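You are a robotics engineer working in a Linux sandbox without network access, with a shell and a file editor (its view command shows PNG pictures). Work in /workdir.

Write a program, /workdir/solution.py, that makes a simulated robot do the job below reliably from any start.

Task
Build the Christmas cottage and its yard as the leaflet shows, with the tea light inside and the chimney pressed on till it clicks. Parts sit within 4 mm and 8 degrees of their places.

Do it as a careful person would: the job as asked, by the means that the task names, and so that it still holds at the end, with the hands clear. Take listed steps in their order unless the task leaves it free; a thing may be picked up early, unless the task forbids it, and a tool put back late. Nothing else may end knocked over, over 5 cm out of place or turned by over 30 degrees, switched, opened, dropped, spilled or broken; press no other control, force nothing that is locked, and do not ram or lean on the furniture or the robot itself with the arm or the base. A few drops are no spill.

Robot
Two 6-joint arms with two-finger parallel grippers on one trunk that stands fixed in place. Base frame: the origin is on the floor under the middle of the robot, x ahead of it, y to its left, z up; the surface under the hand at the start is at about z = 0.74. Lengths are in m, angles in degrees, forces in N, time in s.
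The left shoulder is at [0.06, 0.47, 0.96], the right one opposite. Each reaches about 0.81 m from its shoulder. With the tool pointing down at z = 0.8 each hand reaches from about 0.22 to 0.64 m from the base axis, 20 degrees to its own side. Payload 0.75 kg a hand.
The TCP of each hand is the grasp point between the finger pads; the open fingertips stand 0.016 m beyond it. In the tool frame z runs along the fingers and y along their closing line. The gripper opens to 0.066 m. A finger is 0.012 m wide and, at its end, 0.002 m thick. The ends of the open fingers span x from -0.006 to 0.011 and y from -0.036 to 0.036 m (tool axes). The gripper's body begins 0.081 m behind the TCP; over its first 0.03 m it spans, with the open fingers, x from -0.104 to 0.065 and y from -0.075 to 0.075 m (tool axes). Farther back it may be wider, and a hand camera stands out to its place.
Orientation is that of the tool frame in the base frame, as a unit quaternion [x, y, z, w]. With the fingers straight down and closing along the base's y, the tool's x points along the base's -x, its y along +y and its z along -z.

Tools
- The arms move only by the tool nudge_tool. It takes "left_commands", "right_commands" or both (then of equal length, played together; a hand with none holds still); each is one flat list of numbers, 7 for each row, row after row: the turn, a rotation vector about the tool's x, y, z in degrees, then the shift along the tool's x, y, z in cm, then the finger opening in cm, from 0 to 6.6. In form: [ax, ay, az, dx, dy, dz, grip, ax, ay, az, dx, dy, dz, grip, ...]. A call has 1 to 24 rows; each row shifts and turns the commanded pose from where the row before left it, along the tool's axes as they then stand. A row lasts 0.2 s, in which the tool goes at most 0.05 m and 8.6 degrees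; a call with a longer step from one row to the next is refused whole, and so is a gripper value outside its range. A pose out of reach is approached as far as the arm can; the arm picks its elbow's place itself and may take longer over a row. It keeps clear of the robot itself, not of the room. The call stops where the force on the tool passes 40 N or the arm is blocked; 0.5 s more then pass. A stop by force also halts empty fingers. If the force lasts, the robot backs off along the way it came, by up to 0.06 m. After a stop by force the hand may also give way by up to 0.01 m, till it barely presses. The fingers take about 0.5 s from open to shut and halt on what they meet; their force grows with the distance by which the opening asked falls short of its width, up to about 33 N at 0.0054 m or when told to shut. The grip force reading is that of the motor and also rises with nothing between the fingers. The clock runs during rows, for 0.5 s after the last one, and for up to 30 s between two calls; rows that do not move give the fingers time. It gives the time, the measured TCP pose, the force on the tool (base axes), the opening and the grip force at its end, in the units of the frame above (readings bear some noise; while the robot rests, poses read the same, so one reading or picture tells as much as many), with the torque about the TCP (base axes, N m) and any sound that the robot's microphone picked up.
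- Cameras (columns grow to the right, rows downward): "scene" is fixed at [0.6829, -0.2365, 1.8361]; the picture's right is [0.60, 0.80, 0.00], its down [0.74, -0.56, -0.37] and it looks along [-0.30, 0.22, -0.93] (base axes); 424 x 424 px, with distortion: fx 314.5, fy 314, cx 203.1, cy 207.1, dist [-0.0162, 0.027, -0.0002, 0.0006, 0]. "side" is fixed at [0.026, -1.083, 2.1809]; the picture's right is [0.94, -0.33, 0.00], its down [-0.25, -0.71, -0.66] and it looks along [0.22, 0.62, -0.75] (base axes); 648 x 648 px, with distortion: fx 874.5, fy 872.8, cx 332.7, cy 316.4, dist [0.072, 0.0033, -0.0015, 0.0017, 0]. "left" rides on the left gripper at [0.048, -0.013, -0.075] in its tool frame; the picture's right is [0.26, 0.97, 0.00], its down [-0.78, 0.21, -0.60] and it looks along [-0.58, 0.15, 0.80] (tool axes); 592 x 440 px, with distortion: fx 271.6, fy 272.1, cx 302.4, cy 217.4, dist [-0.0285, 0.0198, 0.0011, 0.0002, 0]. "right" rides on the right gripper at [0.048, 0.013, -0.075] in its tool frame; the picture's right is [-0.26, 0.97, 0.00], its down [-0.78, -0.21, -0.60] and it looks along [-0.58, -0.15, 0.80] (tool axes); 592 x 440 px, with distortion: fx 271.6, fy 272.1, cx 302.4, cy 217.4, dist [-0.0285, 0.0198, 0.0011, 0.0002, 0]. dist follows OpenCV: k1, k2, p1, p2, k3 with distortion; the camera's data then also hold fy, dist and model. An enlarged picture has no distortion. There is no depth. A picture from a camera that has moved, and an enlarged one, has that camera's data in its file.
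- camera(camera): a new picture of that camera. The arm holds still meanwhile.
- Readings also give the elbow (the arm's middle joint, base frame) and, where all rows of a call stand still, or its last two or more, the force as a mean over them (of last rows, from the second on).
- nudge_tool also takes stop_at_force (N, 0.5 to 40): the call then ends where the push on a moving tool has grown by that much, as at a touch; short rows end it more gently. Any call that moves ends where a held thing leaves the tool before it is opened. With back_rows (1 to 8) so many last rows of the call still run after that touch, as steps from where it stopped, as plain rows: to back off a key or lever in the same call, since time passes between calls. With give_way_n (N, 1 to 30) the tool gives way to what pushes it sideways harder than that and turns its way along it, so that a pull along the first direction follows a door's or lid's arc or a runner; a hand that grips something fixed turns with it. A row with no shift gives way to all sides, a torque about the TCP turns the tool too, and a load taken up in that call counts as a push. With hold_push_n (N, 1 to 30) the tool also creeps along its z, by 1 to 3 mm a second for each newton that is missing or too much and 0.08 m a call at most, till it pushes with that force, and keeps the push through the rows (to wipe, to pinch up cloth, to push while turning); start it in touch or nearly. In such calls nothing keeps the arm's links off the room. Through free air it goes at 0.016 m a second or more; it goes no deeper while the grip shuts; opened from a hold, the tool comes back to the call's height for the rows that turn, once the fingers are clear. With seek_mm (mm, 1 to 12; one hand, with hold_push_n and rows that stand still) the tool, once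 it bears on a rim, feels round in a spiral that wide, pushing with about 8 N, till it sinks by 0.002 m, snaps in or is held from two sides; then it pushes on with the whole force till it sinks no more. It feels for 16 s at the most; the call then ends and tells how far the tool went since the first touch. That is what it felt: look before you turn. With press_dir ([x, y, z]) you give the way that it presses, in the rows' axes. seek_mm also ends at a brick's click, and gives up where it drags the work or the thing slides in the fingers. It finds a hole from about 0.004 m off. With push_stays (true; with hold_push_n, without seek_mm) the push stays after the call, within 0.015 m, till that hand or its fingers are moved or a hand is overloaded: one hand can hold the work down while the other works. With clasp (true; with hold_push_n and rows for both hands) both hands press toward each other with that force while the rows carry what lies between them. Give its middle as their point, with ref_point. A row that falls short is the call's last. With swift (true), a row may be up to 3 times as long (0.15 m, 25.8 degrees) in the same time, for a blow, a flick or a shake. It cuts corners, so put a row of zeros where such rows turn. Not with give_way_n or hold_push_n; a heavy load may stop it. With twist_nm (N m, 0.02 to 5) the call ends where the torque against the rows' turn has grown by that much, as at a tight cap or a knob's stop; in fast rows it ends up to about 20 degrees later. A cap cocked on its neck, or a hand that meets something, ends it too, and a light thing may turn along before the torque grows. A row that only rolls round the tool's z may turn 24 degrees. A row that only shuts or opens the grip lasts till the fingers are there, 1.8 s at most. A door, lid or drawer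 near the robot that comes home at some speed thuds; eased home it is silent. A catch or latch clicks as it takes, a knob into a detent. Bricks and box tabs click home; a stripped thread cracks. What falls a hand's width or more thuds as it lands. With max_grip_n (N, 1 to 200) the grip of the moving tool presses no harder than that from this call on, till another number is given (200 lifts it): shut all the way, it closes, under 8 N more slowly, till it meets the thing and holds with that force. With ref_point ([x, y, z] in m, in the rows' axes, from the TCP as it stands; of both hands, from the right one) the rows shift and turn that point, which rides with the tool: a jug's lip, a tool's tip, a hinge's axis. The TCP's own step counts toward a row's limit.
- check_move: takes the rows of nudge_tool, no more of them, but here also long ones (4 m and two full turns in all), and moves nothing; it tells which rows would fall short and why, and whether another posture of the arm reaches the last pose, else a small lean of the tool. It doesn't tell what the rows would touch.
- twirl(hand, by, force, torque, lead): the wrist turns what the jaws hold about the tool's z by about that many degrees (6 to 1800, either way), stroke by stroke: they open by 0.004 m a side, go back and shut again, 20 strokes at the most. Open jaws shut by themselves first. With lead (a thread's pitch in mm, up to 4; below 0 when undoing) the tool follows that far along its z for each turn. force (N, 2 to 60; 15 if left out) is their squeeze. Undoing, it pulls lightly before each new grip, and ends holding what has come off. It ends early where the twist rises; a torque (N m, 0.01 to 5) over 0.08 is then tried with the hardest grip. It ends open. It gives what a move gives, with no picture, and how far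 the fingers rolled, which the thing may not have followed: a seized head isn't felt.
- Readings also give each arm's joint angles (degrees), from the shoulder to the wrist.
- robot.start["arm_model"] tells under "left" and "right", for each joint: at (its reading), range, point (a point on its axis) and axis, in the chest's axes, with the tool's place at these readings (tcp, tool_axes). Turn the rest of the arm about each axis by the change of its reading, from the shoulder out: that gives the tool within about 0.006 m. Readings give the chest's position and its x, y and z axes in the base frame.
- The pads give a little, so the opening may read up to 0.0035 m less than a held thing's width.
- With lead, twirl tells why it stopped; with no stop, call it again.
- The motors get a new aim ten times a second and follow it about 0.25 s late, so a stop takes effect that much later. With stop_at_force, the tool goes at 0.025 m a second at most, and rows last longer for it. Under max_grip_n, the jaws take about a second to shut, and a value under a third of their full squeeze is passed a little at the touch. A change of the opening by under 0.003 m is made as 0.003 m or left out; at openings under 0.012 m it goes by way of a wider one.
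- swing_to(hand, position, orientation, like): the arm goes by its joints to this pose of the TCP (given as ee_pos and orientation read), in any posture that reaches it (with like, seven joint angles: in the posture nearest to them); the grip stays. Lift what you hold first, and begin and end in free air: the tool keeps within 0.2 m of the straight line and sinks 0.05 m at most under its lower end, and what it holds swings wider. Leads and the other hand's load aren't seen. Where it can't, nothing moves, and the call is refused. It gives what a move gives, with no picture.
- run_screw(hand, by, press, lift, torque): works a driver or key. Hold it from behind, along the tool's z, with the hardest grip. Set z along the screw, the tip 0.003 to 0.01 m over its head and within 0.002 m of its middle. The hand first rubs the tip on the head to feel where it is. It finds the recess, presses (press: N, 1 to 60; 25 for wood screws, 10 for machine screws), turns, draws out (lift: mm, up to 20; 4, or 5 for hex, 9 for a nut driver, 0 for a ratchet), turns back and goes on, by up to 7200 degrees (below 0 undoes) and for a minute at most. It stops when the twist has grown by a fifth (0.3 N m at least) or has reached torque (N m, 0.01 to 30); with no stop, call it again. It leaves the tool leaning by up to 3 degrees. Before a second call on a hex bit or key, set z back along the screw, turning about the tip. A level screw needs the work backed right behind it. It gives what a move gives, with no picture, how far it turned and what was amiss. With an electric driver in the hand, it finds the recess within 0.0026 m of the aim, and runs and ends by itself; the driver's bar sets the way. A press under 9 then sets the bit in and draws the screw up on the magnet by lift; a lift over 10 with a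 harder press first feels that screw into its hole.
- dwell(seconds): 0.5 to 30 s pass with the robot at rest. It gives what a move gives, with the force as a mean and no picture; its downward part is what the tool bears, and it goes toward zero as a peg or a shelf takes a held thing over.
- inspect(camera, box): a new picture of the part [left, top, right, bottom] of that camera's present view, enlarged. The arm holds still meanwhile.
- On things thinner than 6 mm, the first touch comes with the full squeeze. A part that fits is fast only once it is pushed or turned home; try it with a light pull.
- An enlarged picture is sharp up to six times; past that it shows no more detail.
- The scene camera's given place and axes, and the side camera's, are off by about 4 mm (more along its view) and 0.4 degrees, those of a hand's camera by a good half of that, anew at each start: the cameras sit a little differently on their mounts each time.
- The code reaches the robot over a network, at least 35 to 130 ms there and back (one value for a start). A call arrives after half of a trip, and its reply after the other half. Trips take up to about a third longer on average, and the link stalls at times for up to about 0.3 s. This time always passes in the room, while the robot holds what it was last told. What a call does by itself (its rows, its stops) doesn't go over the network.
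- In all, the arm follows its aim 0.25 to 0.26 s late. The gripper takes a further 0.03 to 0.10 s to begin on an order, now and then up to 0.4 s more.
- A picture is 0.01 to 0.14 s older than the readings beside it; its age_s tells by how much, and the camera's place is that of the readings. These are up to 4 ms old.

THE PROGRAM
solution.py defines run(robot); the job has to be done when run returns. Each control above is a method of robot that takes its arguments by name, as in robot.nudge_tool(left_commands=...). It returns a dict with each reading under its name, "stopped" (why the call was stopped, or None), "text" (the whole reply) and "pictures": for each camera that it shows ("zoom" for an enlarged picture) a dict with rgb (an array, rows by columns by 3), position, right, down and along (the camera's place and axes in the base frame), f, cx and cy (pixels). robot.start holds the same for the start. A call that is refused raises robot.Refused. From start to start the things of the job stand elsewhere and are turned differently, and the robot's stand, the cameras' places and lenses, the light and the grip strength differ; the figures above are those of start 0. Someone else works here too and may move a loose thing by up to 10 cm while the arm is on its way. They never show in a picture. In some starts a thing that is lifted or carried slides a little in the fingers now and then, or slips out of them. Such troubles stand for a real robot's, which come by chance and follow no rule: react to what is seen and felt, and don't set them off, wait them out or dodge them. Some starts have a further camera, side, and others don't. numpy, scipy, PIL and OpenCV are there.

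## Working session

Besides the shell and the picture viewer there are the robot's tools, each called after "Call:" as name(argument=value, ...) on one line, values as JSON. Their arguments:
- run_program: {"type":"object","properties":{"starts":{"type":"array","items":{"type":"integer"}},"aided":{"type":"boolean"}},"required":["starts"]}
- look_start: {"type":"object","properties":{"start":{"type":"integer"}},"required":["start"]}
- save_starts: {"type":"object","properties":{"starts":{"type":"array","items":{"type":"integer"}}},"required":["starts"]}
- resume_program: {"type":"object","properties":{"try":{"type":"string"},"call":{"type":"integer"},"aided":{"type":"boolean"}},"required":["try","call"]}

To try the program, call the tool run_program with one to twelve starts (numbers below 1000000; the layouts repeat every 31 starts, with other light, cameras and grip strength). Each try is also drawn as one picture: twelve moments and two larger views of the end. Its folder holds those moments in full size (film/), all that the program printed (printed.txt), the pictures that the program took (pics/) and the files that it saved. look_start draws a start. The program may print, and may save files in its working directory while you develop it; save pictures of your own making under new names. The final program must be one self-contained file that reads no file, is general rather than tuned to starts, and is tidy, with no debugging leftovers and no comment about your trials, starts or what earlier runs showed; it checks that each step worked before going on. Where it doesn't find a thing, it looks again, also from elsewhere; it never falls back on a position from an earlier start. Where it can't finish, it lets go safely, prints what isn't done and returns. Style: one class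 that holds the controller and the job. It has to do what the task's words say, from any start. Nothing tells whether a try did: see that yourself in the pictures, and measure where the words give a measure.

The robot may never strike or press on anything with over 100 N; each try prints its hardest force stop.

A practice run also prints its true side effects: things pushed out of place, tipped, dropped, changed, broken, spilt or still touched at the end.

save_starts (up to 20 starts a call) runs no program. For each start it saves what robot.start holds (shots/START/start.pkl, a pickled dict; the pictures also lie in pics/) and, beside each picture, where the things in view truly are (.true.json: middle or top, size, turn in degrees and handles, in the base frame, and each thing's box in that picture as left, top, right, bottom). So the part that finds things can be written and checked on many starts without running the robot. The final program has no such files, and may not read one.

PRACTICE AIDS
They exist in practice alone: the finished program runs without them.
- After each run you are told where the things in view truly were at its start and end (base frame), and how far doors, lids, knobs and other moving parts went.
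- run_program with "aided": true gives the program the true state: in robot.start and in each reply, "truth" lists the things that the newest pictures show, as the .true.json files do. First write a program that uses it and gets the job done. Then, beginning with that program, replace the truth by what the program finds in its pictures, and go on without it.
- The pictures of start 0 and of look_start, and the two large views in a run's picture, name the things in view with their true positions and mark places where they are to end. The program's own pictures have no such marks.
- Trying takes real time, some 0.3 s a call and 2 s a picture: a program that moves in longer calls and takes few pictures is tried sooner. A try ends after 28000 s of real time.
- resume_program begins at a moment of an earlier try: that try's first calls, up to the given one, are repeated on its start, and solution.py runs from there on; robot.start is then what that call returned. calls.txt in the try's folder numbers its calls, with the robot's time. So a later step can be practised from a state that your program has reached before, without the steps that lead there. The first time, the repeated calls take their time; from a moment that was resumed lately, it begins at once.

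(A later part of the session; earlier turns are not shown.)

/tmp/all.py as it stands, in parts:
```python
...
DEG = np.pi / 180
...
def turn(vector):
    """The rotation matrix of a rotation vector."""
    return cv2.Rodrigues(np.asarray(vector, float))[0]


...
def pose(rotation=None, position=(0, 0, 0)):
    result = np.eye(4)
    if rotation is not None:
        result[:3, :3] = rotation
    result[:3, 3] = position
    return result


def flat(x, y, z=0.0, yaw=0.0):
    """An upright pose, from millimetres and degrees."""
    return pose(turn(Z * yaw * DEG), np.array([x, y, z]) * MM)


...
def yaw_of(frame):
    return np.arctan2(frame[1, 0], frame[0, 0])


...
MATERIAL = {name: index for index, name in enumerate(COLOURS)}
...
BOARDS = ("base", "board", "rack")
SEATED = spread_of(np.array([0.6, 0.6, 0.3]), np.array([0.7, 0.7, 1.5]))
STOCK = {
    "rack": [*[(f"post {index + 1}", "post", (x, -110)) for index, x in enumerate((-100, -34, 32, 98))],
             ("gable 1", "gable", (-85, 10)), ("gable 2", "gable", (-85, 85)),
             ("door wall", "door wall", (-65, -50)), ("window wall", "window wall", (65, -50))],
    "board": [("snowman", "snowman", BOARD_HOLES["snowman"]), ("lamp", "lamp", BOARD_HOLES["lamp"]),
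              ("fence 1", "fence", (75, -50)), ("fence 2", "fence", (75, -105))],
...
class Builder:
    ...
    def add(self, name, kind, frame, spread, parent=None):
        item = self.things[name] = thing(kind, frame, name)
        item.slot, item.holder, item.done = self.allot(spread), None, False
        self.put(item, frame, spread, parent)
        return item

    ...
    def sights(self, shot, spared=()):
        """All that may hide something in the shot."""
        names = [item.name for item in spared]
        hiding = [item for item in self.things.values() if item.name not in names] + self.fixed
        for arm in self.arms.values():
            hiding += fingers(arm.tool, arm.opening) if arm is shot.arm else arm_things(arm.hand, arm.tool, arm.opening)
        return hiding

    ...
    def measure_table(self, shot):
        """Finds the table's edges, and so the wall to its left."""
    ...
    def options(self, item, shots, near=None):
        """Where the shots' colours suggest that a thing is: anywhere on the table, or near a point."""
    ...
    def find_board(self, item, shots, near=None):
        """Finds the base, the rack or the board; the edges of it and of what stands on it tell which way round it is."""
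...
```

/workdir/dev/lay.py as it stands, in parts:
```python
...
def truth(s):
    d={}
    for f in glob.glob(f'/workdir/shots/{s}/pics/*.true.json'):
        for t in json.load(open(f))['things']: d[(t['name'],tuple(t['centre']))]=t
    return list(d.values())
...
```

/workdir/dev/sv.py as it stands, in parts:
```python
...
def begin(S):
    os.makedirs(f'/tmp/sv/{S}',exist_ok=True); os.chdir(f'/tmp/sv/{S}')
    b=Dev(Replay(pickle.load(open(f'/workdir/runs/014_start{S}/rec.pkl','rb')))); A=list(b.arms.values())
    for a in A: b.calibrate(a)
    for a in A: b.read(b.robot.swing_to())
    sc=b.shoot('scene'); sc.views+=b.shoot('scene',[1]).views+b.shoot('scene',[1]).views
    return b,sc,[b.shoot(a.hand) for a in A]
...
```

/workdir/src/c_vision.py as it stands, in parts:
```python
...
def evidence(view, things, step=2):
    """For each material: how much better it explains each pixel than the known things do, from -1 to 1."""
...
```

```bash
cd /workdir && cat src/e_plan.py src/f_find.py src/f_handle.py
```

```text
    # ------------------------------------------------------------ planning

    def strain(self, arm, tool):
        """How awkward a posture is: infinite where the arm can't take it."""
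        joints = self.joints_to(arm, tool)
        if joints is None or np.any(joints < JOINT_LOW + 5 * DEG) or np.any(joints > JOINT_HIGH - 5 * DEG):
            return np.inf
        _, _, elbow, roll, wrist, _ = joints / DEG
        if elbow < 26 or wrist < 12 or abs(roll) > 120:
            return np.inf
        return (max(55 - elbow, 0) / 20) ** 2 + (max(35 - wrist, 0) / 20) ** 2

    def obstacles(self, arm, *spared):
        things = [item for item in self.things.values()
                  if item is not arm.load and not any(item is other for other in spared)] + self.fixed
        return things + [part for other in self.arms.values() if other is not arm
                         for part in arm_things(other.hand, other.tool, other.opening)]

    def bulk(self, arm, tool):
        """The arm with its load, were its tool there."""
        load = [thing(arm.load.kind, tool @ arm.load.hold)] if arm.load else []
        return arm_things(arm.hand, tool, max(arm.opening, arm.grip)) + load

    def passable(self, arm, path, margin):
        """Whether a path keeps a margin from everything; near its ends the margin is less."""
        obstacles, tools = self.obstacles(arm), [self.true_tool(arm, joints) for joints in path]
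        gone = np.cumsum([0] + [norm(twist_between(*pair) * [1, 1, 1, 0.12, 0.12, 0.12]) for pair in zip(tools, tools[1:])])
        ends = [gap(self.bulk(arm, tool), obstacles, margin) - 2 * MM for tool in (tools[0], tools[-1])]
        needed = np.minimum(margin, np.minimum(ends[0] + 0.25 * gone, ends[1] + 0.25 * (gone[-1] - gone)))
        return all(gap(self.bulk(arm, tool), obstacles, need) >= need for tool, need in zip(tools, needed) if need > 0)

    def raised(self, arm, tool, height):
        """The way up to a height, drawn in toward the shoulder as far as the reach demands."""
        inward, path = unit((shoulder(arm.hand) - tool[:3, 3]) * [1, 1, 0]), []
        while tool[2, 3] < height:
            tool = shifted(tool, 0.02 * Z)
            options = [shifted(tool, inward * step) for step in np.arange(0, 0.05, 0.004)]
            tool = next((option for option in options if self.strain(arm, option) < np.inf), None)
            if tool is None:
                break
            path.append(self.joints_to(arm, tool))
        return path

    def route(self, arm, goal, margin=0.025):
        """A free path of the joints to a pose of the tool, or None."""
        for height in (0, 0.88, 0.93, 0.98, 1.03, 1.08):
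            first = [arm.joints] + self.raised(arm, arm.tool, height)
            last = self.raised(arm, goal, height)[::-1] + [self.joints_to(arm, goal)]
            span = last[0] - first[-1]
            count = int(max(norm(span[:3]) / (3 * DEG), norm(span[3:]) / (6 * DEG))) + 1
            path = first + [first[-1] + span * index / count for index in range(1, count)] + last
            if self.passable(arm, path, margin):
                return path[1:]
        return None

    def travel(self, arm, goal):
        path = self.joints_to(arm, goal) is not None and (self.route(arm, goal) or self.route(arm, goal, 0.012))
        if not path:
            raise Trouble("there is no free way")
        if self.follow(arm, path, rest=2)["stopped"]:
            raise Trouble("the arm was stopped on its way")

    def park(self, arm):
        self.travel(arm, pose(DOWN, [0.27, 0.38 * SIDE[arm.hand], 1.0]))

    def settle(self, arm, goal, point, slack=(0.5 * MM, 2 * MM, 1.2 * DEG), tries=5):
        """Corrects the tool till a point of it is at its goal: sideways, in height and in angle within the slack."""
        for _ in range(tries):
            error = lever(arm.tool[:3, :3] @ point) @ twist_between(arm.tool, goal)
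            if norm(error[:2]) < slack[0] and abs(error[2]) < slack[1] and norm(error[3:]) < slack[2]:
                return True
            self.move(arm, goal)
        return False


    def easiest(self, arm, item, frames, grip, rise, bound=np.inf):
        """Of several poses of a part, the one that is easiest to reach with this grip: its cost, and the pose."""
        kind, obstacles, best = PARTS[item.kind], self.obstacles(arm, item), None
        strains = [self.strain(arm, frame @ grip) + self.strain(arm, shifted(frame @ grip, rise * Z)) for frame in frames]
        for index in np.argsort(strains):
            cost = strains[index]
            for height in (0, rise / 2, rise):
                if cost < bound:
                    parts = arm_things(arm.hand, shifted(frames[index] @ grip, height * Z), kind.width + 2 * kind.play)
                    near, far = gap(parts[:2], obstacles, 0.008), gap(parts[2:], obstacles, 0.03)
                    cost += np.inf if near < 0.001 or far < 0.008 else (1 - near / 0.008) ** 2 + 2 * (1 - far / 0.03) ** 2
            if cost < bound:
                bound, best = cost, frames[index]
        return (np.inf, None) if best is None else (bound, best)

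    def plan(self, item, seat, hands=tuple(SIDE)):
        """The best arm and grip to take a part to a seat."""
        kind, best = PARTS[item.kind], Record(cost=np.inf)
        choices = [(((tilt - 12) / 20) ** 2, grip_pose(point, spin, tilt))
                   for point in kind.points for spin in kind.spins for tilt in range(-30, 41, 10)]
        for cost, grip in sorted(choices, key=lambda choice: choice[0]):
            for arm in map(self.arms.get, hands):
                taking, start = self.easiest(arm, item, ways_round(item.pose, kind.turns if kind.round else 1), grip,
                                             0.04, best.cost - cost)
                if start is not None:
                    setting, _ = self.easiest(arm, item, ways_round(seat, kind.turns), grip, kind.entry + 0.02,
                                              best.cost - cost - taking)
                    if setting < np.inf:
                        best = Record(cost=cost + taking + setting, arm=arm, grip=grip, tool=start @ grip)
        return best


    # ------------------------------------------------------------ finding the kit

    def family(self, item):
        """The item and all that stands on it."""
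        return [item] + [member for other in self.things.values() if other.parent is item for member in self.family(other)]

    def relocate(self, item, frame, spread, parent=None):
        """Notes that the item, with all that stands on it, is somewhere else."""
        members, change = self.family(item), frame @ inverse(item.pose)
        self.put(item, frame, spread, parent)
        for member in members[1:]:
            self.put(member, change @ member.pose, SEATED, member.parent)

    def measure_table(self, shot):
        """Finds the table's edges, and so the wall to its left."""
        spots = np.stack(np.meshgrid(np.arange(0.1, 1.0, 0.005), np.arange(-0.9, 0.9, 0.005), [TABLE_TOP]), -1)[:, :, 0]
        proof = evidence(shot.views[0], [thing("backdrop", flat(550, 0, 520))])
        row, column, plain = cells(proof, spots)
        green = spots[ndimage.binary_opening(plain & (proof.cost[row, column, MATERIAL["table"]] < np.minimum(proof.cost[row, column, MATERIAL["hand"]], 1.4)), iterations=3)] / MM
        (near, right, _), (_, left, top) = np.percentile(green, [0.1, 99.9], axis=0)
        self.fixed = [fixture(box("table", (near - 5, 1200), (right - 5, left + 5), (top - 30, top))),
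                      fixture(box("snow", (0, 1200), (left + 15, left + 100), (top - 30, top + 600), False))]
        return spots

    def measure_leaflet(self, shot, spots):
        """Rules out the space in which the leaflet stands."""
        proof, table = evidence(shot.views[0], self.sights(shot)), self.fixed[0].shape.solids[0]
        row, column, plain = cells(proof, spots)
        white = plain & (proof.gain[row, column, MATERIAL["snow"]] > 0.3) & (outside(table, spots - 0.02 * Z + 0.03 * Y) < 0)
        labels, count = ndimage.label(ndimage.binary_opening(ndimage.binary_closing(white, iterations=2), iterations=3))
        if count:
            near, right, top = spots[labels == 1 + np.bincount(labels.ravel())[1:].argmax()].min(0) / MM
            self.fixed.append(fixture(solid("hand", [(x, y, top + z) for x, z in ((near - 5, 0), (near + 90, 320), (1200, 320), (1200, 0))
                                                     for y in (right - 10, 900)], False)))

    def options(self, item, shots, near=None):
        """Where the shots' colours suggest that a thing is: anywhere on the table, or near a point."""
        members, table = self.family(item), self.fixed[0].shape.solids[0]
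        proofs = [evidence(view, self.sights(shot, members)) for shot in shots for view in self.aimed(shot).views[-2:]]
        region = np.c_[table.low[:2], np.minimum(table.high[:2], [0.62 if item.kind in BOARDS else 0.82, 1])]
        if near is not None:
            region = np.clip(near[:2, None] + [-0.16, 0.16], region[:, :1], region[:, 1:])
        boards = [] if item.kind in BOARDS else [self.things[name] for name in BOARDS]
        distinct = []
        for option in likely_poses(proofs, members, self.fixed[:1] + boards, region, stances(item.kind)):
            if option.share > 0.1 and all(norm(twist_between(option.pose, other.pose) * [1, 1, 1, 0.05, 0.05, 0.05]) > 0.02
                                          for other in distinct):
                distinct.append(option)
        return distinct

    def find_board(self, item, shots, near=None):
        """Finds the base, the rack or the board; the edges of it and of what stands on it tell which way round it is."""
        def trial(option):
            self.relocate(item, option.pose, spread_of(np.array([8, 8, 0.4]), np.array([0.05, 0.05, 4])))
            return sum((1.5 * fit.found - fit.seen).sum() for fit in (self.fit(shot, self.family(item)) for shot in shots))

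        options, before = self.options(item, shots, near)[:3], item.pose
        options += [Record(pose=options[0].pose @ flat(0, 0, 0, yaw)) for yaw in (90, 180, 270) if options]
        if options and trial(max(options, key=trial)) > 0:
            return any([item.name in self.observe(shot, self.family(item)) for shot in shots])
        self.relocate(item, before, spread_of(np.array([8, 8, 0.4]), np.array([0.05, 0.05, 4])))
        return False

    def find_part(self, item, shots, near=None):
        options = self.options(item, shots, near)
        if options and options[0].share > 0.25:
            upright = options[0].pose[2, 2] > 0.9999
            self.relocate(item, options[0].pose, spread_of(np.array([4, 4, 1]), np.array([1, 1, 5])) if upright else spread_of(4, 8))
            return True
        return False
    # ------------------------------------------------------------ handling a part

    def look(self, arm, *items):
        """Takes the hand's picture, and corrects the estimate by the boards and these things in it."""
        shot = self.shoot(arm.hand)
        boards = [self.things[name] for name in ("base", "rack", "board")]
        for board in sorted(boards, key=lambda board: norm(board.pose[:3, 3] - arm.tool[:3, 3]))[:2]:
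            self.observe(shot, board, seen=40)
        if items:
            self.enlarge(shot, np.vstack([carry(item.pose, item.shape.skin) for item in items]))
        return [self.observe(shot, item) for item in items]

    def take(self, item, plan):
        arm, kind = plan.arm, PARTS[item.kind]
        grip = inverse(item.pose) @ plan.tool
        arm.grip = min(kind.width + 2 * kind.play, WIDE)
        self.travel(arm, shifted(item.pose @ grip, 0.045 * Z))
        self.look(arm, item)
        self.move(arm, shifted(item.pose @ grip, 0.006 * Z), pace=0.015)
        self.settle(arm, item.pose @ grip, PADS, (1.2 * MM, 1.5 * MM, 1.5 * DEG))
        before = arm.tool
        self.set_grip(arm, 0)
        self.log("taken", item.name, arm.opening * 1e3, twist_between(before, arm.tool) * U, twist_between(item.pose @ grip, before) * U)
        middle = pose(None, PADS)
        off = twist_between(middle, inverse(before) @ item.pose @ grip @ middle) * [1, 0, 1, 0, 1, 0]
        item.hold, item.holder, arm.load = twisted(middle, off) @ inverse(grip @ middle), arm, item
        reach = lever(item.hold[:3, 3] - PADS)
        self.rebind(item, self.slopes(None, 0 * Z), reach @ spread_of(np.array([0.8, 0.3, 0.8]), np.array([0.7, 2, 0.7])) @ reach.T)
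        self.refresh()
        self.move(arm, shifted(arm.tool, 0.02 * Z), pace=0.008, rest=0)
        self.move(arm, shifted(arm.tool, 0.025 * Z), rest=2)
        self.look(arm, item)

    def fit_in(self, arm, parent, spot):
        """Sets the held part into its seat, which is at `spot` in its parent's frame."""
        item, kind = arm.load, PARTS[arm.load.kind]
        _, seat = self.easiest(arm, item, ways_round(parent.pose @ spot, kind.turns), inverse(item.hold), kind.entry + 0.02)
        if seat is None:
            raise Trouble("the seat is out of reach")
        spot = inverse(parent.pose) @ seat

        def over(height):
            return shifted(parent.pose @ spot, height * Z) @ inverse(item.hold)

        def off():
            return twist_between(parent.pose @ spot, item.pose) * U

        self.travel(arm, over(kind.entry + 0.025))
        self.look(arm, item)
        self.move(arm, over(kind.entry + 0.006), pace=0.01, rest=2)
        self.look(arm, item)
        self.log("hover", off())
        self.settle(arm, over(kind.entry + 0.004), item.hold[:3, 3])
        self.log("settled", off())
        self.move(arm, over(kind.entry - 0.008), pace=0.004)
        self.log("entered", off())
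        self.move(arm, over(-0.003), pace=0.008)
        self.log("down", off())
        self.look(arm, item)
        self.log("seen", off())
        self.set_grip(arm, kind.width + 2 * kind.play)
        item.holder = arm.load = None
        self.put(item, parent.pose @ spot, spread_of(2, 3), parent)
        self.move(arm, shifted(arm.tool, 0.045 * Z), pace=0.015, rest=2)
        self.look(arm, item)
        self.log("RESULT", item.name, off())
```

```bash
cd /workdir && cat dev/devkit.py dev/dv.py dev/sv.py dev/exp10.py dev/exp7.py dev/lay.py dev/build.py
```

```text
import pickle,time,os,traceback
np.set_printoptions(precision=2,suppress=True,linewidth=200)
U=np.array([1e3]*3+[1/DEG]*3)
def draw(view,things,targets=None,scale=1,spacing=3):
    im=cv2.resize(np.clip(view.rgb[...,::-1],0,255).astype(np.uint8),None,fx=scale,fy=scale,interpolation=cv2.INTER_CUBIC)
    e=outline(view,things,targets or things,spacing)
    if not len(e.points): return im
    off,sure=find_edges(view,e,2.5)
    for p,o,s in zip(project(view,e.points),off,sure):
        c=(0,255,0) if s>0.1 and abs(o)<1.6 else (255,0,255)
        q=np.round((p+0.5)*scale-0.5).astype(int); im[max(q[1],0):q[1]+1+(scale>1),max(q[0],0):q[0]+1+(scale>1)]=c
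    return im
class Counted:
    def __init__(s,robot): s.r=robot; s.start=robot.start; s.Refused=robot.Refused; s.n=0; s.truth={}; s.t=0; s.last=robot.start
    def __getattr__(s,name):
        f=getattr(s.r,name)
        def call(**k):
            s.n+=1; r=f(**k); s.t=r.get('time_s',s.t); s.last=r; return r
        return call
class Dev(Builder):
    def __init__(s,robot):
        s.logf=open('log.txt','w'); s.moves=[]; s.k=0; s.t0=time.time(); s.keep=True
        super().__init__(Counted(robot))
    def log(s,*a):
        print('[%d %.0fs]'%(s.robot.n,s.robot.t),*[('%.2f'%x if isinstance(x,float) else x) for x in a],file=s.logf,flush=True)
    def send(s,arm,aims,rest=0,**o):
        before=(arm.aim.copy(),arm.joints.copy()); r=super().send(arm,aims,rest,**o)
        s.moves.append((arm.hand,before,aims,arm.aim.copy(),arm.joints.copy(),o,r['stopped']))
        extra=[l for l in r['text'].split('\n') if not l.startswith(('time_s','left_','right_','chest','left joints','right joints'))]
        if r['stopped'] or extra: s.log('  reply',r['stopped'],extra)
        return r
    def fit(s,shot,targets,others=None):
        r=super().fit(shot,targets,others); s.lastfit=(r,targets); return r
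    def observe(s,shot,targets,others=None):
        got=super().observe(shot,targets,others); r,T=s.lastfit; d=r.change.reshape(-1,6)*U
        s.log('  see#%d'%s.k,shot.camera[0],'sur %.1f'%np.sqrt(r.change@np.linalg.solve(r.expected,r.change)),' '.join('%s%s:%d/%d(%.1f)'%('' if t.name in got else '~',t.name.replace(' ','')[:5]+t.name[-1]*t.name[-1].isdigit(),f,n,norm(x[:3])) for t,f,n,x in zip(T,r.found,r.seen,d) if n>=5),
              'DROPPED '+','.join(t.name for t in targets if not any(t is u for u in T) and len(outline(shot.views[0],s.sights(shot),[t]).points)>4) if len(T)<len(targets) else '')
        if s.keep:
            s.aimed(shot); os.makedirs('see',exist_ok=True)
            cv2.imwrite('see/%03d.jpg'%s.k,np.hstack([draw(v,others+targets if others else s.sights(shot),targets)[:min(u.size[1] for u in shot.views)] for v in shot.views]),[1,90])
        s.k+=1
        return got
    def save(s,name):
        d={k:v for k,v in vars(s).items() if k not in('robot','logf')}
        class P(pickle.Pickler):
            def persistent_id(p,o): return next((k for k,v in SHAPES.items() if v is o),None) if isinstance(o,Record) and hasattr(o,'solids') else None
        with open('cp_%s_%d.pkl'%(name,s.robot.n),'wb') as f: P(f).dump((s.robot.n,d))
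    def restore(s,path):
        class Up(pickle.Unpickler):
            def persistent_load(p,k): return SHAPES[k]
        n,d=Up(open(path,'rb')).load(); vars(s).update(d); s.robot.n=n
def truths(reply):
    t=reply.get('truth') or []
    return t['things'] if isinstance(t,dict) else t
def setup(b):
    T=truths(b.robot.start); by=lambda n:[t for t in T if n in t['name']]
    F=lambda t,z:pose(turn(Z*t['yaw']*DEG),[*t['centre'][:2],z])
    S=spread_of(np.array([2,2,.3]),np.array([.05,.05,1])); s=spread_of(np.array([.3,.3,.1]),np.array([.3,.3,1.5]))
    b.fixed=[fixture(box('table',(260,1200),(-600,620),(710,740)))]
    base=b.add('base','base',F(by('base')[0],.760),S)
    rack=b.add('rack','rack',F(by('door')[0],.758)@flat(65,50),S)
    board=b.add('board','board',F(min(by('fence'),key=lambda t:t['centre'][0]),.758)@flat(-75,105),S)
    for i,x in enumerate((-100,-34,32,98)): b.add('post %d'%(i+1),'post',rack.pose@flat(x,-110),s,rack)
    for n,k,x,y in (('door wall','door wall',-65,-50),('window wall','window wall',65,-50),('gable 1','gable',-85,10),('gable 2','gable',-85,85)): b.add(n,k,rack.pose@flat(x,y),s,rack)
    b.add('roof','roof',F(by('roof')[0],.758),S)
    for n in ('snowman','lamp'): b.add(n,n,board.pose@flat(*BOARD_HOLES[n]),s,board)
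    for i,y in enumerate((-50,-105)): b.add('fence %d'%(i+1),'fence',board.pose@flat(75,y),s,board)
    for n in ('green','pink','red'): t=by(n)[0]; b.add(n+' tree',n+' tree',F(t,t['foot_top_z'][0]+.012),S)
    t=by('tea')[0]; b.add('tea light','tea light',F(t,t['foot_top_z'][0]),S)
def run(robot):
    b=Dev(robot)
    try: body(b)
    except Exception: traceback.print_exc(file=b.logf); print('EXC')
    b.save('end')
import sys,glob,pickle,json,time; sys.path.insert(0,'/workdir/dev')
from util import sheet
_s=''.join(open(f).read() for f in sorted(glob.glob('/workdir/src/*.py')))+'\n'+open('/workdir/dev/devkit.py').read()
open('/tmp/all.py','w').write(_s); exec(compile(_s,'/tmp/all.py','exec'))
def load(path):
    class Up(pickle.Unpickler):
        def persistent_load(p,k): return SHAPES[k]
    b=Dev.__new__(Dev); n,d=Up(open(sorted(glob.glob(path))[-1],'rb')).load(); vars(b).update(d); b.logf=sys.stdout; b.robot=Record(n=n,t=0); return b
from lay import *
class Replay:
    Refused=Exception
    def __init__(s,rec): s.rec=rec; s.start=rec[0]; s.i=0
    def __getattr__(s,n):
        def f(**k): s.i+=1; return s.rec[s.i]
        return f
def begin(S):
    os.makedirs(f'/tmp/sv/{S}',exist_ok=True); os.chdir(f'/tmp/sv/{S}')
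    b=Dev(Replay(pickle.load(open(f'/workdir/runs/014_start{S}/rec.pkl','rb')))); A=list(b.arms.values())
    for a in A: b.calibrate(a)
    for a in A: b.read(b.robot.swing_to())
    sc=b.shoot('scene'); sc.views+=b.shoot('scene',[1]).views+b.shoot('scene',[1]).views
    return b,sc,[b.shoot(a.hand) for a in A]
def check(b,S):
    out=[]
    for it in b.things.values():
        key={'post':'corner','tea light':'tea','window wall':'window','door wall':'door'}.get(it.kind,it.kind.split()[0])
        T=[t for t in truth(S) if key in t['name']]
        if not T or it.name in('post 2','post 3','post 4','gable 1','gable 2','door wall','window wall','fence 2'): continue
        m=carry(it.pose,it.shape.middle); t=min(T,key=lambda t:norm(m-t['centre']))
        tilt=np.degrees(np.arccos(np.clip(it.pose[2,2],-1,1)))
        out.append('%s %.0f/%.0f%s'%(it.name[:4],norm((m-t['centre'])[:2])*1e3,(m-t['centre'])[2]*1e3,' y%.0f'%((np.degrees(yaw_of(it.pose))-t['yaw']+90)%(360 if it.kind=='base' else 180)-90) if it.kind in('base','roof','post','fence') else ' t%.0f:%.0f'%(tilt,t['tilt'])))
    c=b.things['chimney'].pose; print(S,' | '.join(out),'| chim',c[:3,3],'t%.0f'%np.degrees(np.arccos(np.clip(c[2,2],-1,1))))
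if __name__=='__main__':
  for S in map(int,sys.argv[1:]):
    b,sc,H=begin(S); t0=time.time(); spots=b.measure_table(sc); far=flat(0,0,-5000); ok=[]
    for n in BOARDS:
        it=b.add(n,n,far,SEATED)
        for name,kind,spot in STOCK.get(n,()): b.add(name,kind,far@flat(*spot),SEATED,it)
        ok.append(b.find_board(it,[sc]))
    t1=time.time(); b.measure_leaflet(sc,spots)
    for h in H: b.observe(h,list(b.things.values()))
    sh=[]
    for n in ('roof','green tree','red tree','pink tree','tea light','chimney'):
        it=b.add(n,n,far,SEATED); o=b.options(it,[sc]+H); sh.append('%.2f'%o[0].share+'(%.2f)'%(max([p.score for p in o if norm(p.pose[:3,3]-o[0].pose[:3,3])>.05]+[0])/o[0].score) if o else 'none')
        if o: b.relocate(it,o[0].pose,spread_of(4,8))
    print(S,ok,[np.r_[f.shape.solids[0].low[:2],f.shape.solids[0].high[1]] for f in b.fixed[::2]],sh,'%.0fs %.0fs'%(t1-t0,time.time()-t1)); check(b,S)
    cv2.imwrite('all.png',np.hstack([draw(v,b.sights(s),list(b.things.values()))[:424] for s in [sc]+H for v in b.aimed(s).views[-2:]]))
    b.save('sv')
def eye(arm,target,dist,elev,az):
    d=np.array([np.cos(az*DEG)*np.cos(elev*DEG),np.sin(az*DEG)*np.cos(elev*DEG),-np.sin(elev*DEG)])
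    R=turn(Z*(az-15*SIDE[arm.hand])*DEG)@turn(-Y*(90-elev-22)*DEG)@DOWN
    return pose(R,target-d*dist-R@arm.lens[:3,3])
def body(b):
    L,R=b.arms['left'],b.arms['right']; rec=[b.robot.start]
    keep=lambda:rec.append(b.robot.last)
    for a in (L,R): b.calibrate(a); keep()
    for a in (L,R): b.swing(a,eye(a,np.array([.45,.28*SIDE[a.hand],.75]),.42,55,-12*SIDE[a.hand])); keep()
    s=b.shoot('scene'); keep()
    for sy in (1,-1): b.enlarge(s,np.array([[x,y*sy,.76] for x in (.26,.76) for y in (-.1,.6)])); keep()
    for a in (L,R): b.shoot(a.hand); keep()
    for a in (L,R): b.swing(a,eye(a,np.array([.56,.16 if a is L else -.3,.75]),.36,60,-25 if a is L else 0)); keep()
    for a in (L,R): b.shoot(a.hand); keep()
    b.swing(L,eye(L,np.array([.8,.22,.82]),.45,32,-10)); s=b.shoot('left')
    b.enlarge(s,np.array([[x,y,z] for x in (.7,.85) for y in (.05,.45) for z in (.75,.9)])); keep()
    pickle.dump([{k:v for k,v in r.items() if k!='text'} for r in rec],open('rec.pkl','wb'))
def do(b,name,spot,parent='base'):
    item=b.things[name]; P=b.things[parent]; t=time.time(); plan=b.plan(item,P.pose@spot)
    b.log('PLAN',name,plan.cost,plan.arm.hand,'tilt',np.degrees(np.arcsin(-plan.grip[2,0])),'%.1fs'%(time.time()-t))
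    for a in b.arms.values():
        if a is not plan.arm and norm(a.tool[:3,3]-[0.27,0.38*SIDE[a.hand],1.0])>0.05: b.park(a)
    b.take(item,plan); b.fit_in(plan.arm,P,spot); b.save(name.replace(' ',''))
def body(b):
    setup(b); L,R=b.arms['left'],b.arms['right']; T=b.things; base=T['base']
    for a in (L,R): b.calibrate(a); b.park(a); b.look(a)
    G=lambda h:grip_pose(carry(base.pose,[0,.035,.014+h]),-40,15)
    b.travel(L,G(.05)); b.look(L)
    b.move(L,G(.005)); b.settle(L,G(0),np.zeros(3),(MM,MM,DEG))
    b.set_grip(L,0); b.move(L,shifted(L.tool,-0.11*X),pace=0.01)
    b.set_grip(L,WIDE); b.move(L,shifted(L.tool,0.08*Z),rest=2)
    b.loosen(base,spread_of(np.array([50,15,0]),np.array([0,0,5]))); b.look(L); b.save('drag')
    for i in range(4): do(b,'post %d'%(i+1),flat(*SOCKETS[i],0,90*i))
    b.park(L)
    do(b,'tea light',flat(0,35)); b.park(R)
    do(b,'gable 1',flat(53,35,0,90)); do(b,'gable 2',flat(-53,35,0,90))
    do(b,'window wall',flat(0,72)); do(b,'door wall',flat(0,-2))
from dv import *
def truth(s):
    d={}
    for f in glob.glob(f'/workdir/shots/{s}/pics/*.true.json'):
        for t in json.load(open(f))['things']: d[(t['name'],tuple(t['centre']))]=t
    return list(d.values())
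if __name__=='__main__':
  ims=[]
  for s in range(16):
    im=np.full((330,620,3),255,np.uint8); P=lambda p:(int(310-p[1]*450),int(330-(p[0]-0.15)*450))
    def rect(F,w,h,c): cv2.polylines(im,[np.int32([P(q) for q in carry(F,np.array([[-w,-h,0],[w,-h,0],[w,h,0],[-w,h,0]])/2)])],True,c,1,cv2.LINE_AA)
    for h in SIDE:
        for r,c in((0.6,(200,200,200)),(0.7,(230,230,230))): cv2.circle(im,P(shoulder(h)),int(r*450),c,1)
    for t in truth(s):
        F=pose(turn(Z*t['yaw']*DEG),t['centre']); n=t['name']
        if 'base' in n: rect(F,.26,.204,(200,0,0)); rect(F@flat(0,35),.124,.092,(200,0,0)); cv2.line(im,P(F[:3,3]),P((F@flat(0,-100))[:3,3]),(200,0,0))
        elif 'tree' in n or 'tea' in n:
            c=(0,150,0) if 'green' in n else (200,150,255) if 'pink' in n else (0,0,200) if 'red' in n else (0,180,220)
            cv2.circle(im,P(F[:3,3]),8,c,-1 if t['tilt']<5 else 2); cv2.putText(im,'%d/%d'%(t['tilt'],t['foot_top_z'][0]*1000-740),(P(F[:3,3])[0]+9,P(F[:3,3])[1]+4),0,0.35,c)
        else: rect(F,*t['size'][:2],(0,0,0))
        if 'door' in n: rect(F@flat(65,50),.27,.28,(80,120,160))
    f=sorted([t for t in truth(s) if 'fence' in t['name']],key=lambda t:t['centre'][0])
    if f: rect(pose(turn(Z*f[0]['yaw']*DEG),f[0]['centre'])@flat(-75,105),.27,.28,(80,120,160))
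    ims.append(im)
  sheet(ims,3,'v/a.png',labels=range(16))
import sys,glob
src=''.join(open(f).read() for f in sorted(glob.glob('/workdir/src/*.py')))
if len(sys.argv)>1: src+='\n'+open('/workdir/dev/devkit.py').read()+'\n'+open('/workdir/dev/'+sys.argv[1]+'.py').read()
open('/workdir/solution.py','w').write(src.rstrip()+'\n')
compile(src,'solution.py','exec')
```

View /workdir/start0/pics/000_side.png

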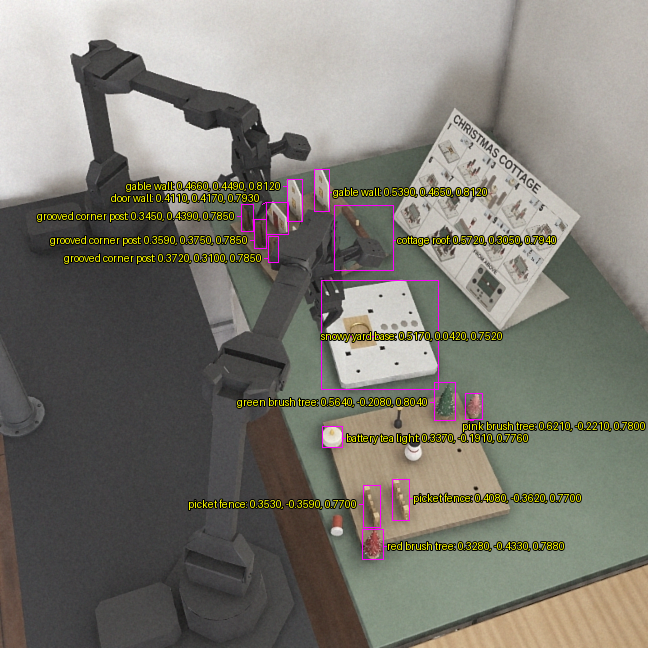

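View /workdir/v/leaf.png

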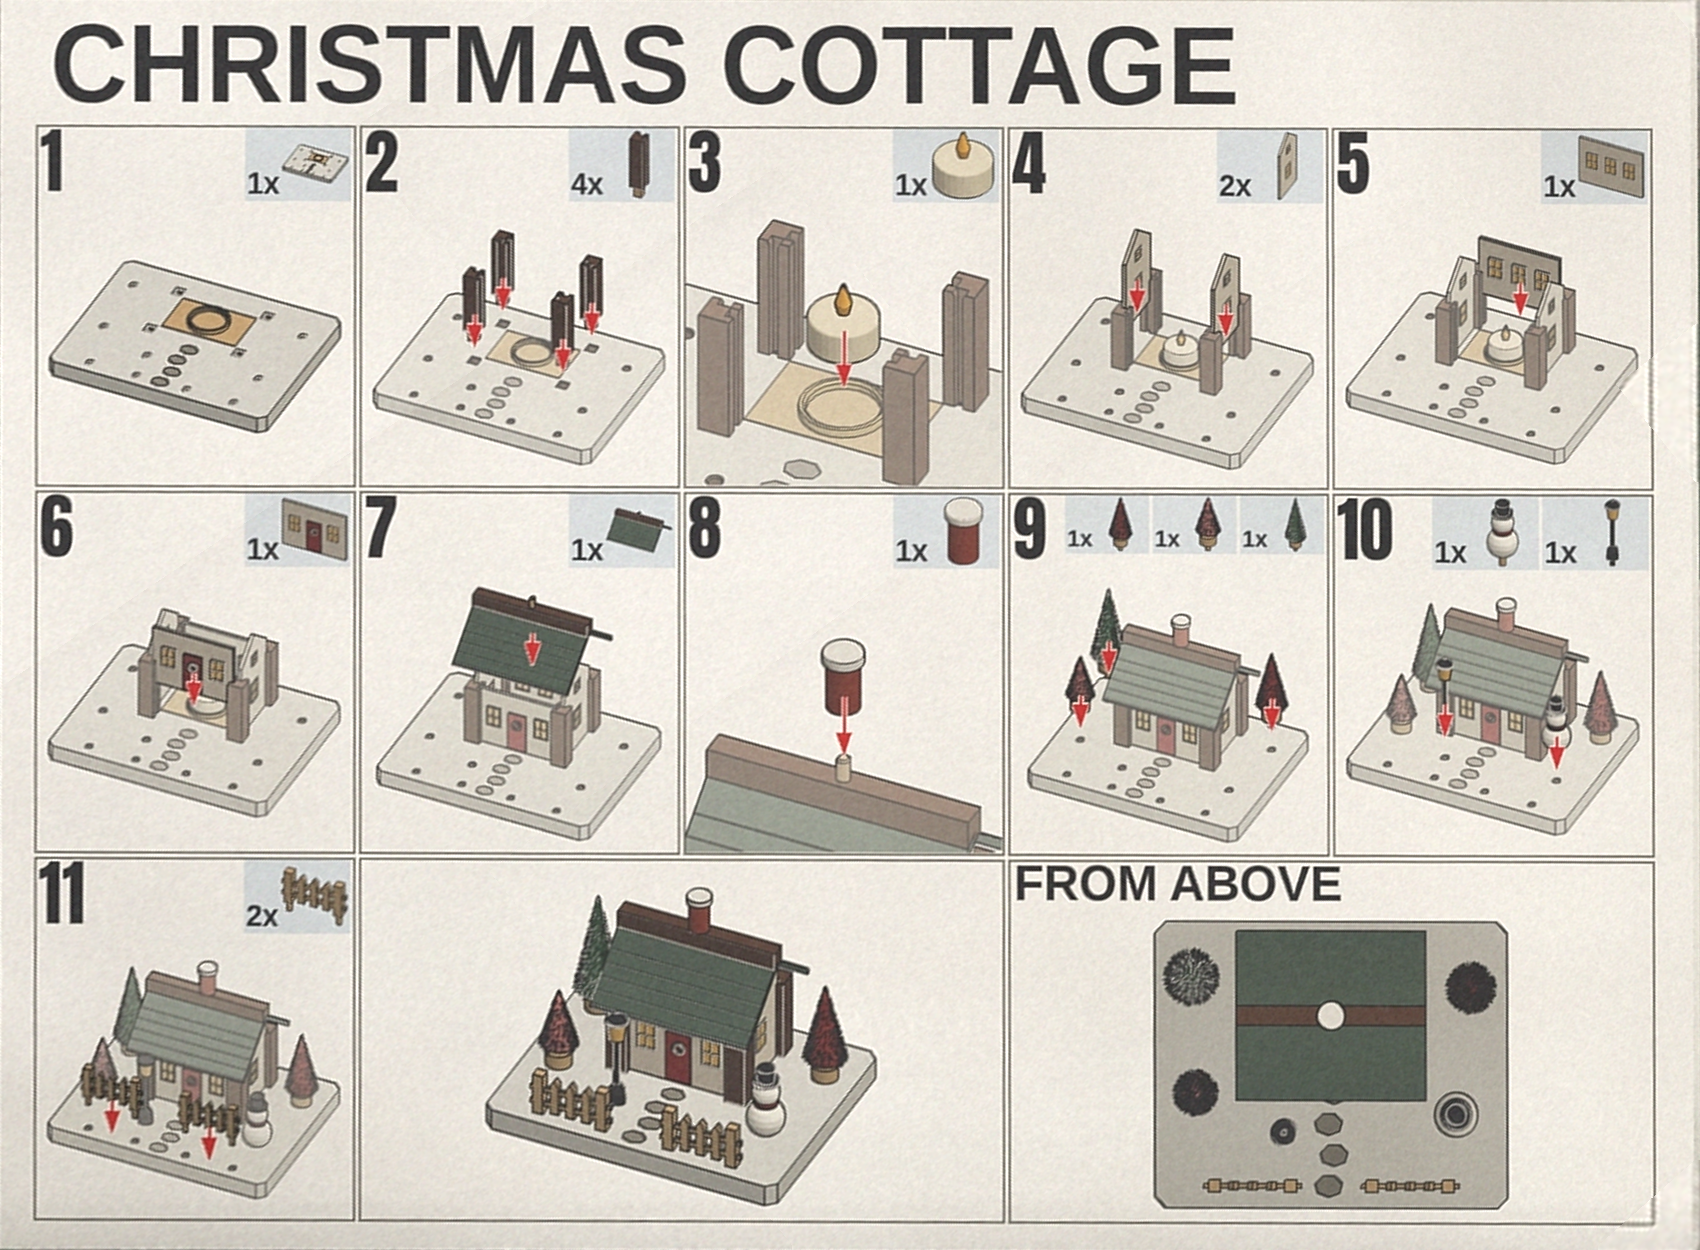

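```bash
cd /workdir && export OMP_NUM_THREADS=1 OPENBLAS_NUM_THREADS=1 && cat > dev/t1.py <<'E'
from sv import *
for S in map(int,sys.argv[1:]):
    b,sc,H=begin(S); b.logf=open('/dev/null','w'); spots=b.measure_table(sc); far=flat(0,0,-5000)
    for n in BOARDS:
        it=b.add(n,n,far,SEATED)
        for name,kind,spot in STOCK.get(n,()): b.add(name,kind,far@flat(*spot),SEATED,it)
        t=time.time(); o=b.options(it,[sc])
        print(S,n,'%.1fs'%(time.time()-t),[(np.round(p.pose[:2,3],3).tolist(),round(np.degrees(yaw_of(p.pose))),round(p.share,2),round(p.score*1e3,1)) for p in o[:4]])
        print('   ',b.find_board(it,[sc]),it.pose[:3,3],np.degrees(yaw_of(it.pose)))
    T=truth(S); d=[t for t in T if 'door' in t['name']][0]; r=pose(turn(Z*d['yaw']*DEG),d['centre'])@flat(65,50); print('true rack',r[:2,3],d['yaw'],[ (t['centre'],t['yaw']) for t in T if 'base' in t['name']])
E
cd dev && python t1.py 1 9 14
```

```text
1 base 0.2s [([0.467, 0.079], -89, np.float64(0.9), np.float64(68.3)), ([0.507, 0.056], 37, np.float64(0.68), np.float64(56.1)), ([0.524, 0.086], 79, np.float64(0.67), np.float64(53.2)), ([0.507, 0.108], 114, np.float64(0.65), np.float64(51.3))]
    True [0.47 0.08 0.76] -86.81693694308078
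1 board 0.4s [([0.421, -0.234], 177, np.float64(0.86), np.float64(64.5)), ([0.415, -0.239], 90, np.float64(0.85), np.float64(60.0)), ([0.419, -0.234], 0, np.float64(0.84), np.float64(58.5)), ([0.422, -0.236], -92, np.float64(0.86), np.float64(57.1))]
    True [ 0.42 -0.24  0.76] -89.89693296613098
1 rack 0.4s [([0.348, 0.391], 31, np.float64(0.23), np.float64(12.9)), ([0.291, 0.395], 4, np.float64(0.26), np.float64(11.3)), ([0.383, 0.413], -164, np.float64(0.23), np.float64(10.5)), ([0.349, 0.393], -148, np.float64(0.17), np.float64(9.7))]
    False [ 0.  0. -5.] 0.0
true rack [0.42 0.4 ] -83.0 [([0.471, 0.074, 0.752], -87.0)]
9 base 0.2s [([0.463, 0.024], -171, np.float64(0.97), np.float64(94.3)), ([0.462, 0.028], 12, np.float64(0.65), np.float64(63.0)), ([0.435, 0.023], -140, np.float64(0.65), np.float64(62.2)), ([0.483, 0.023], 85, np.float64(0.53), np.float64(51.3))]
    True [0.46 0.03 0.76] -170.83987393059547
9 board 0.5s [([0.482, -0.302], 86, np.float64(0.89), np.float64(53.3)), ([0.489, -0.289], -177, np.float64(0.9), np.float64(53.0)), ([0.489, -0.283], -91, np.float64(0.85), np.float64(51.9)), ([0.499, -0.285], -156, np.float64(0.8), np.float64(48.7))]
    True [ 0.49 -0.29  0.76] -90.18102921457829
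9 rack 0.4s [([0.373, 0.381], -99, np.float64(0.8), np.float64(21.2)), ([0.378, 0.393], -26, np.float64(0.77), np.float64(20.9)), ([0.384, 0.367], -33, np.float64(0.68), np.float64(20.7)), ([0.358, 0.363], -2, np.float64(0.73), np.float64(19.7))]
    False [ 0.  0. -5.] 0.0
true rack [0.45 0.36] -94.0 [([0.455, 0.028, 0.752], -171.0)]
14 base 0.1s [([0.62, 0.075], 12, np.float64(0.38), np.float64(36.5)), ([0.596, 0.046], -5, np.float64(0.36), np.float64(34.6)), ([0.587, 0.111], -158, np.float64(0.29), np.float64(27.2)), ([0.571, 0.072], -180, np.float64(0.28), np.float64(26.8))]
    False [ 0.  0. -5.] 0.0
14 board 0.4s [([0.464, -0.288], 86, np.float64(0.95), np.float64(108.1)), ([0.47, -0.273], -7, np.float64(0.87), np.float64(93.0)), ([0.482, -0.282], -162, np.float64(0.8), np.float64(90.7)), ([0.492, -0.259], -141, np.float64(0.72), np.float64(84.9))]
    True [ 0.47 -0.29  0.76] -93.65612728957801
14 rack 0.3s [([0.396, 0.257], -64, np.float64(0.22), np.float64(21.1)), ([0.392, 0.187], 62, np.float64(0.17), np.float64(20.4)), ([0.37, 0.275], -130, np.float64(0.17), np.float64(14.4))]
    False [ 0.  0. -5.] 0.0
true rack [0.45 0.31] -90.0 [([0.461, 0.028, 0.752], 87.0)]
```

```bash
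cd /workdir && export OMP_NUM_THREADS=1 OPENBLAS_NUM_THREADS=1 && cat > dev/t2.py <<'E'
from sv import *
ims=[]
for S in map(int,sys.argv[1:]):
    b,sc,H=begin(S); b.logf=open('/dev/null','w'); spots=b.measure_table(sc); far=flat(0,0,-5000)
    row=[]
    for v in sc.views:
        p=evidence(v,b.sights(sc))
        g=np.dstack([p.gain[...,MATERIAL[m]] for m in ('snow','pine','board')])*127+128
        g[p.depth==0]=(g[p.depth==0]*0.3)
        row+=[v.rgb[...,::-1].astype(np.uint8)[::2,::2],g.astype(np.uint8)]
    ims.append(np.hstack(row))
cv2.imwrite('/workdir/v/a.png',np.vstack(ims))
E
cd dev && python t2.py 1 9 14 10
```

```text
(no output)
```

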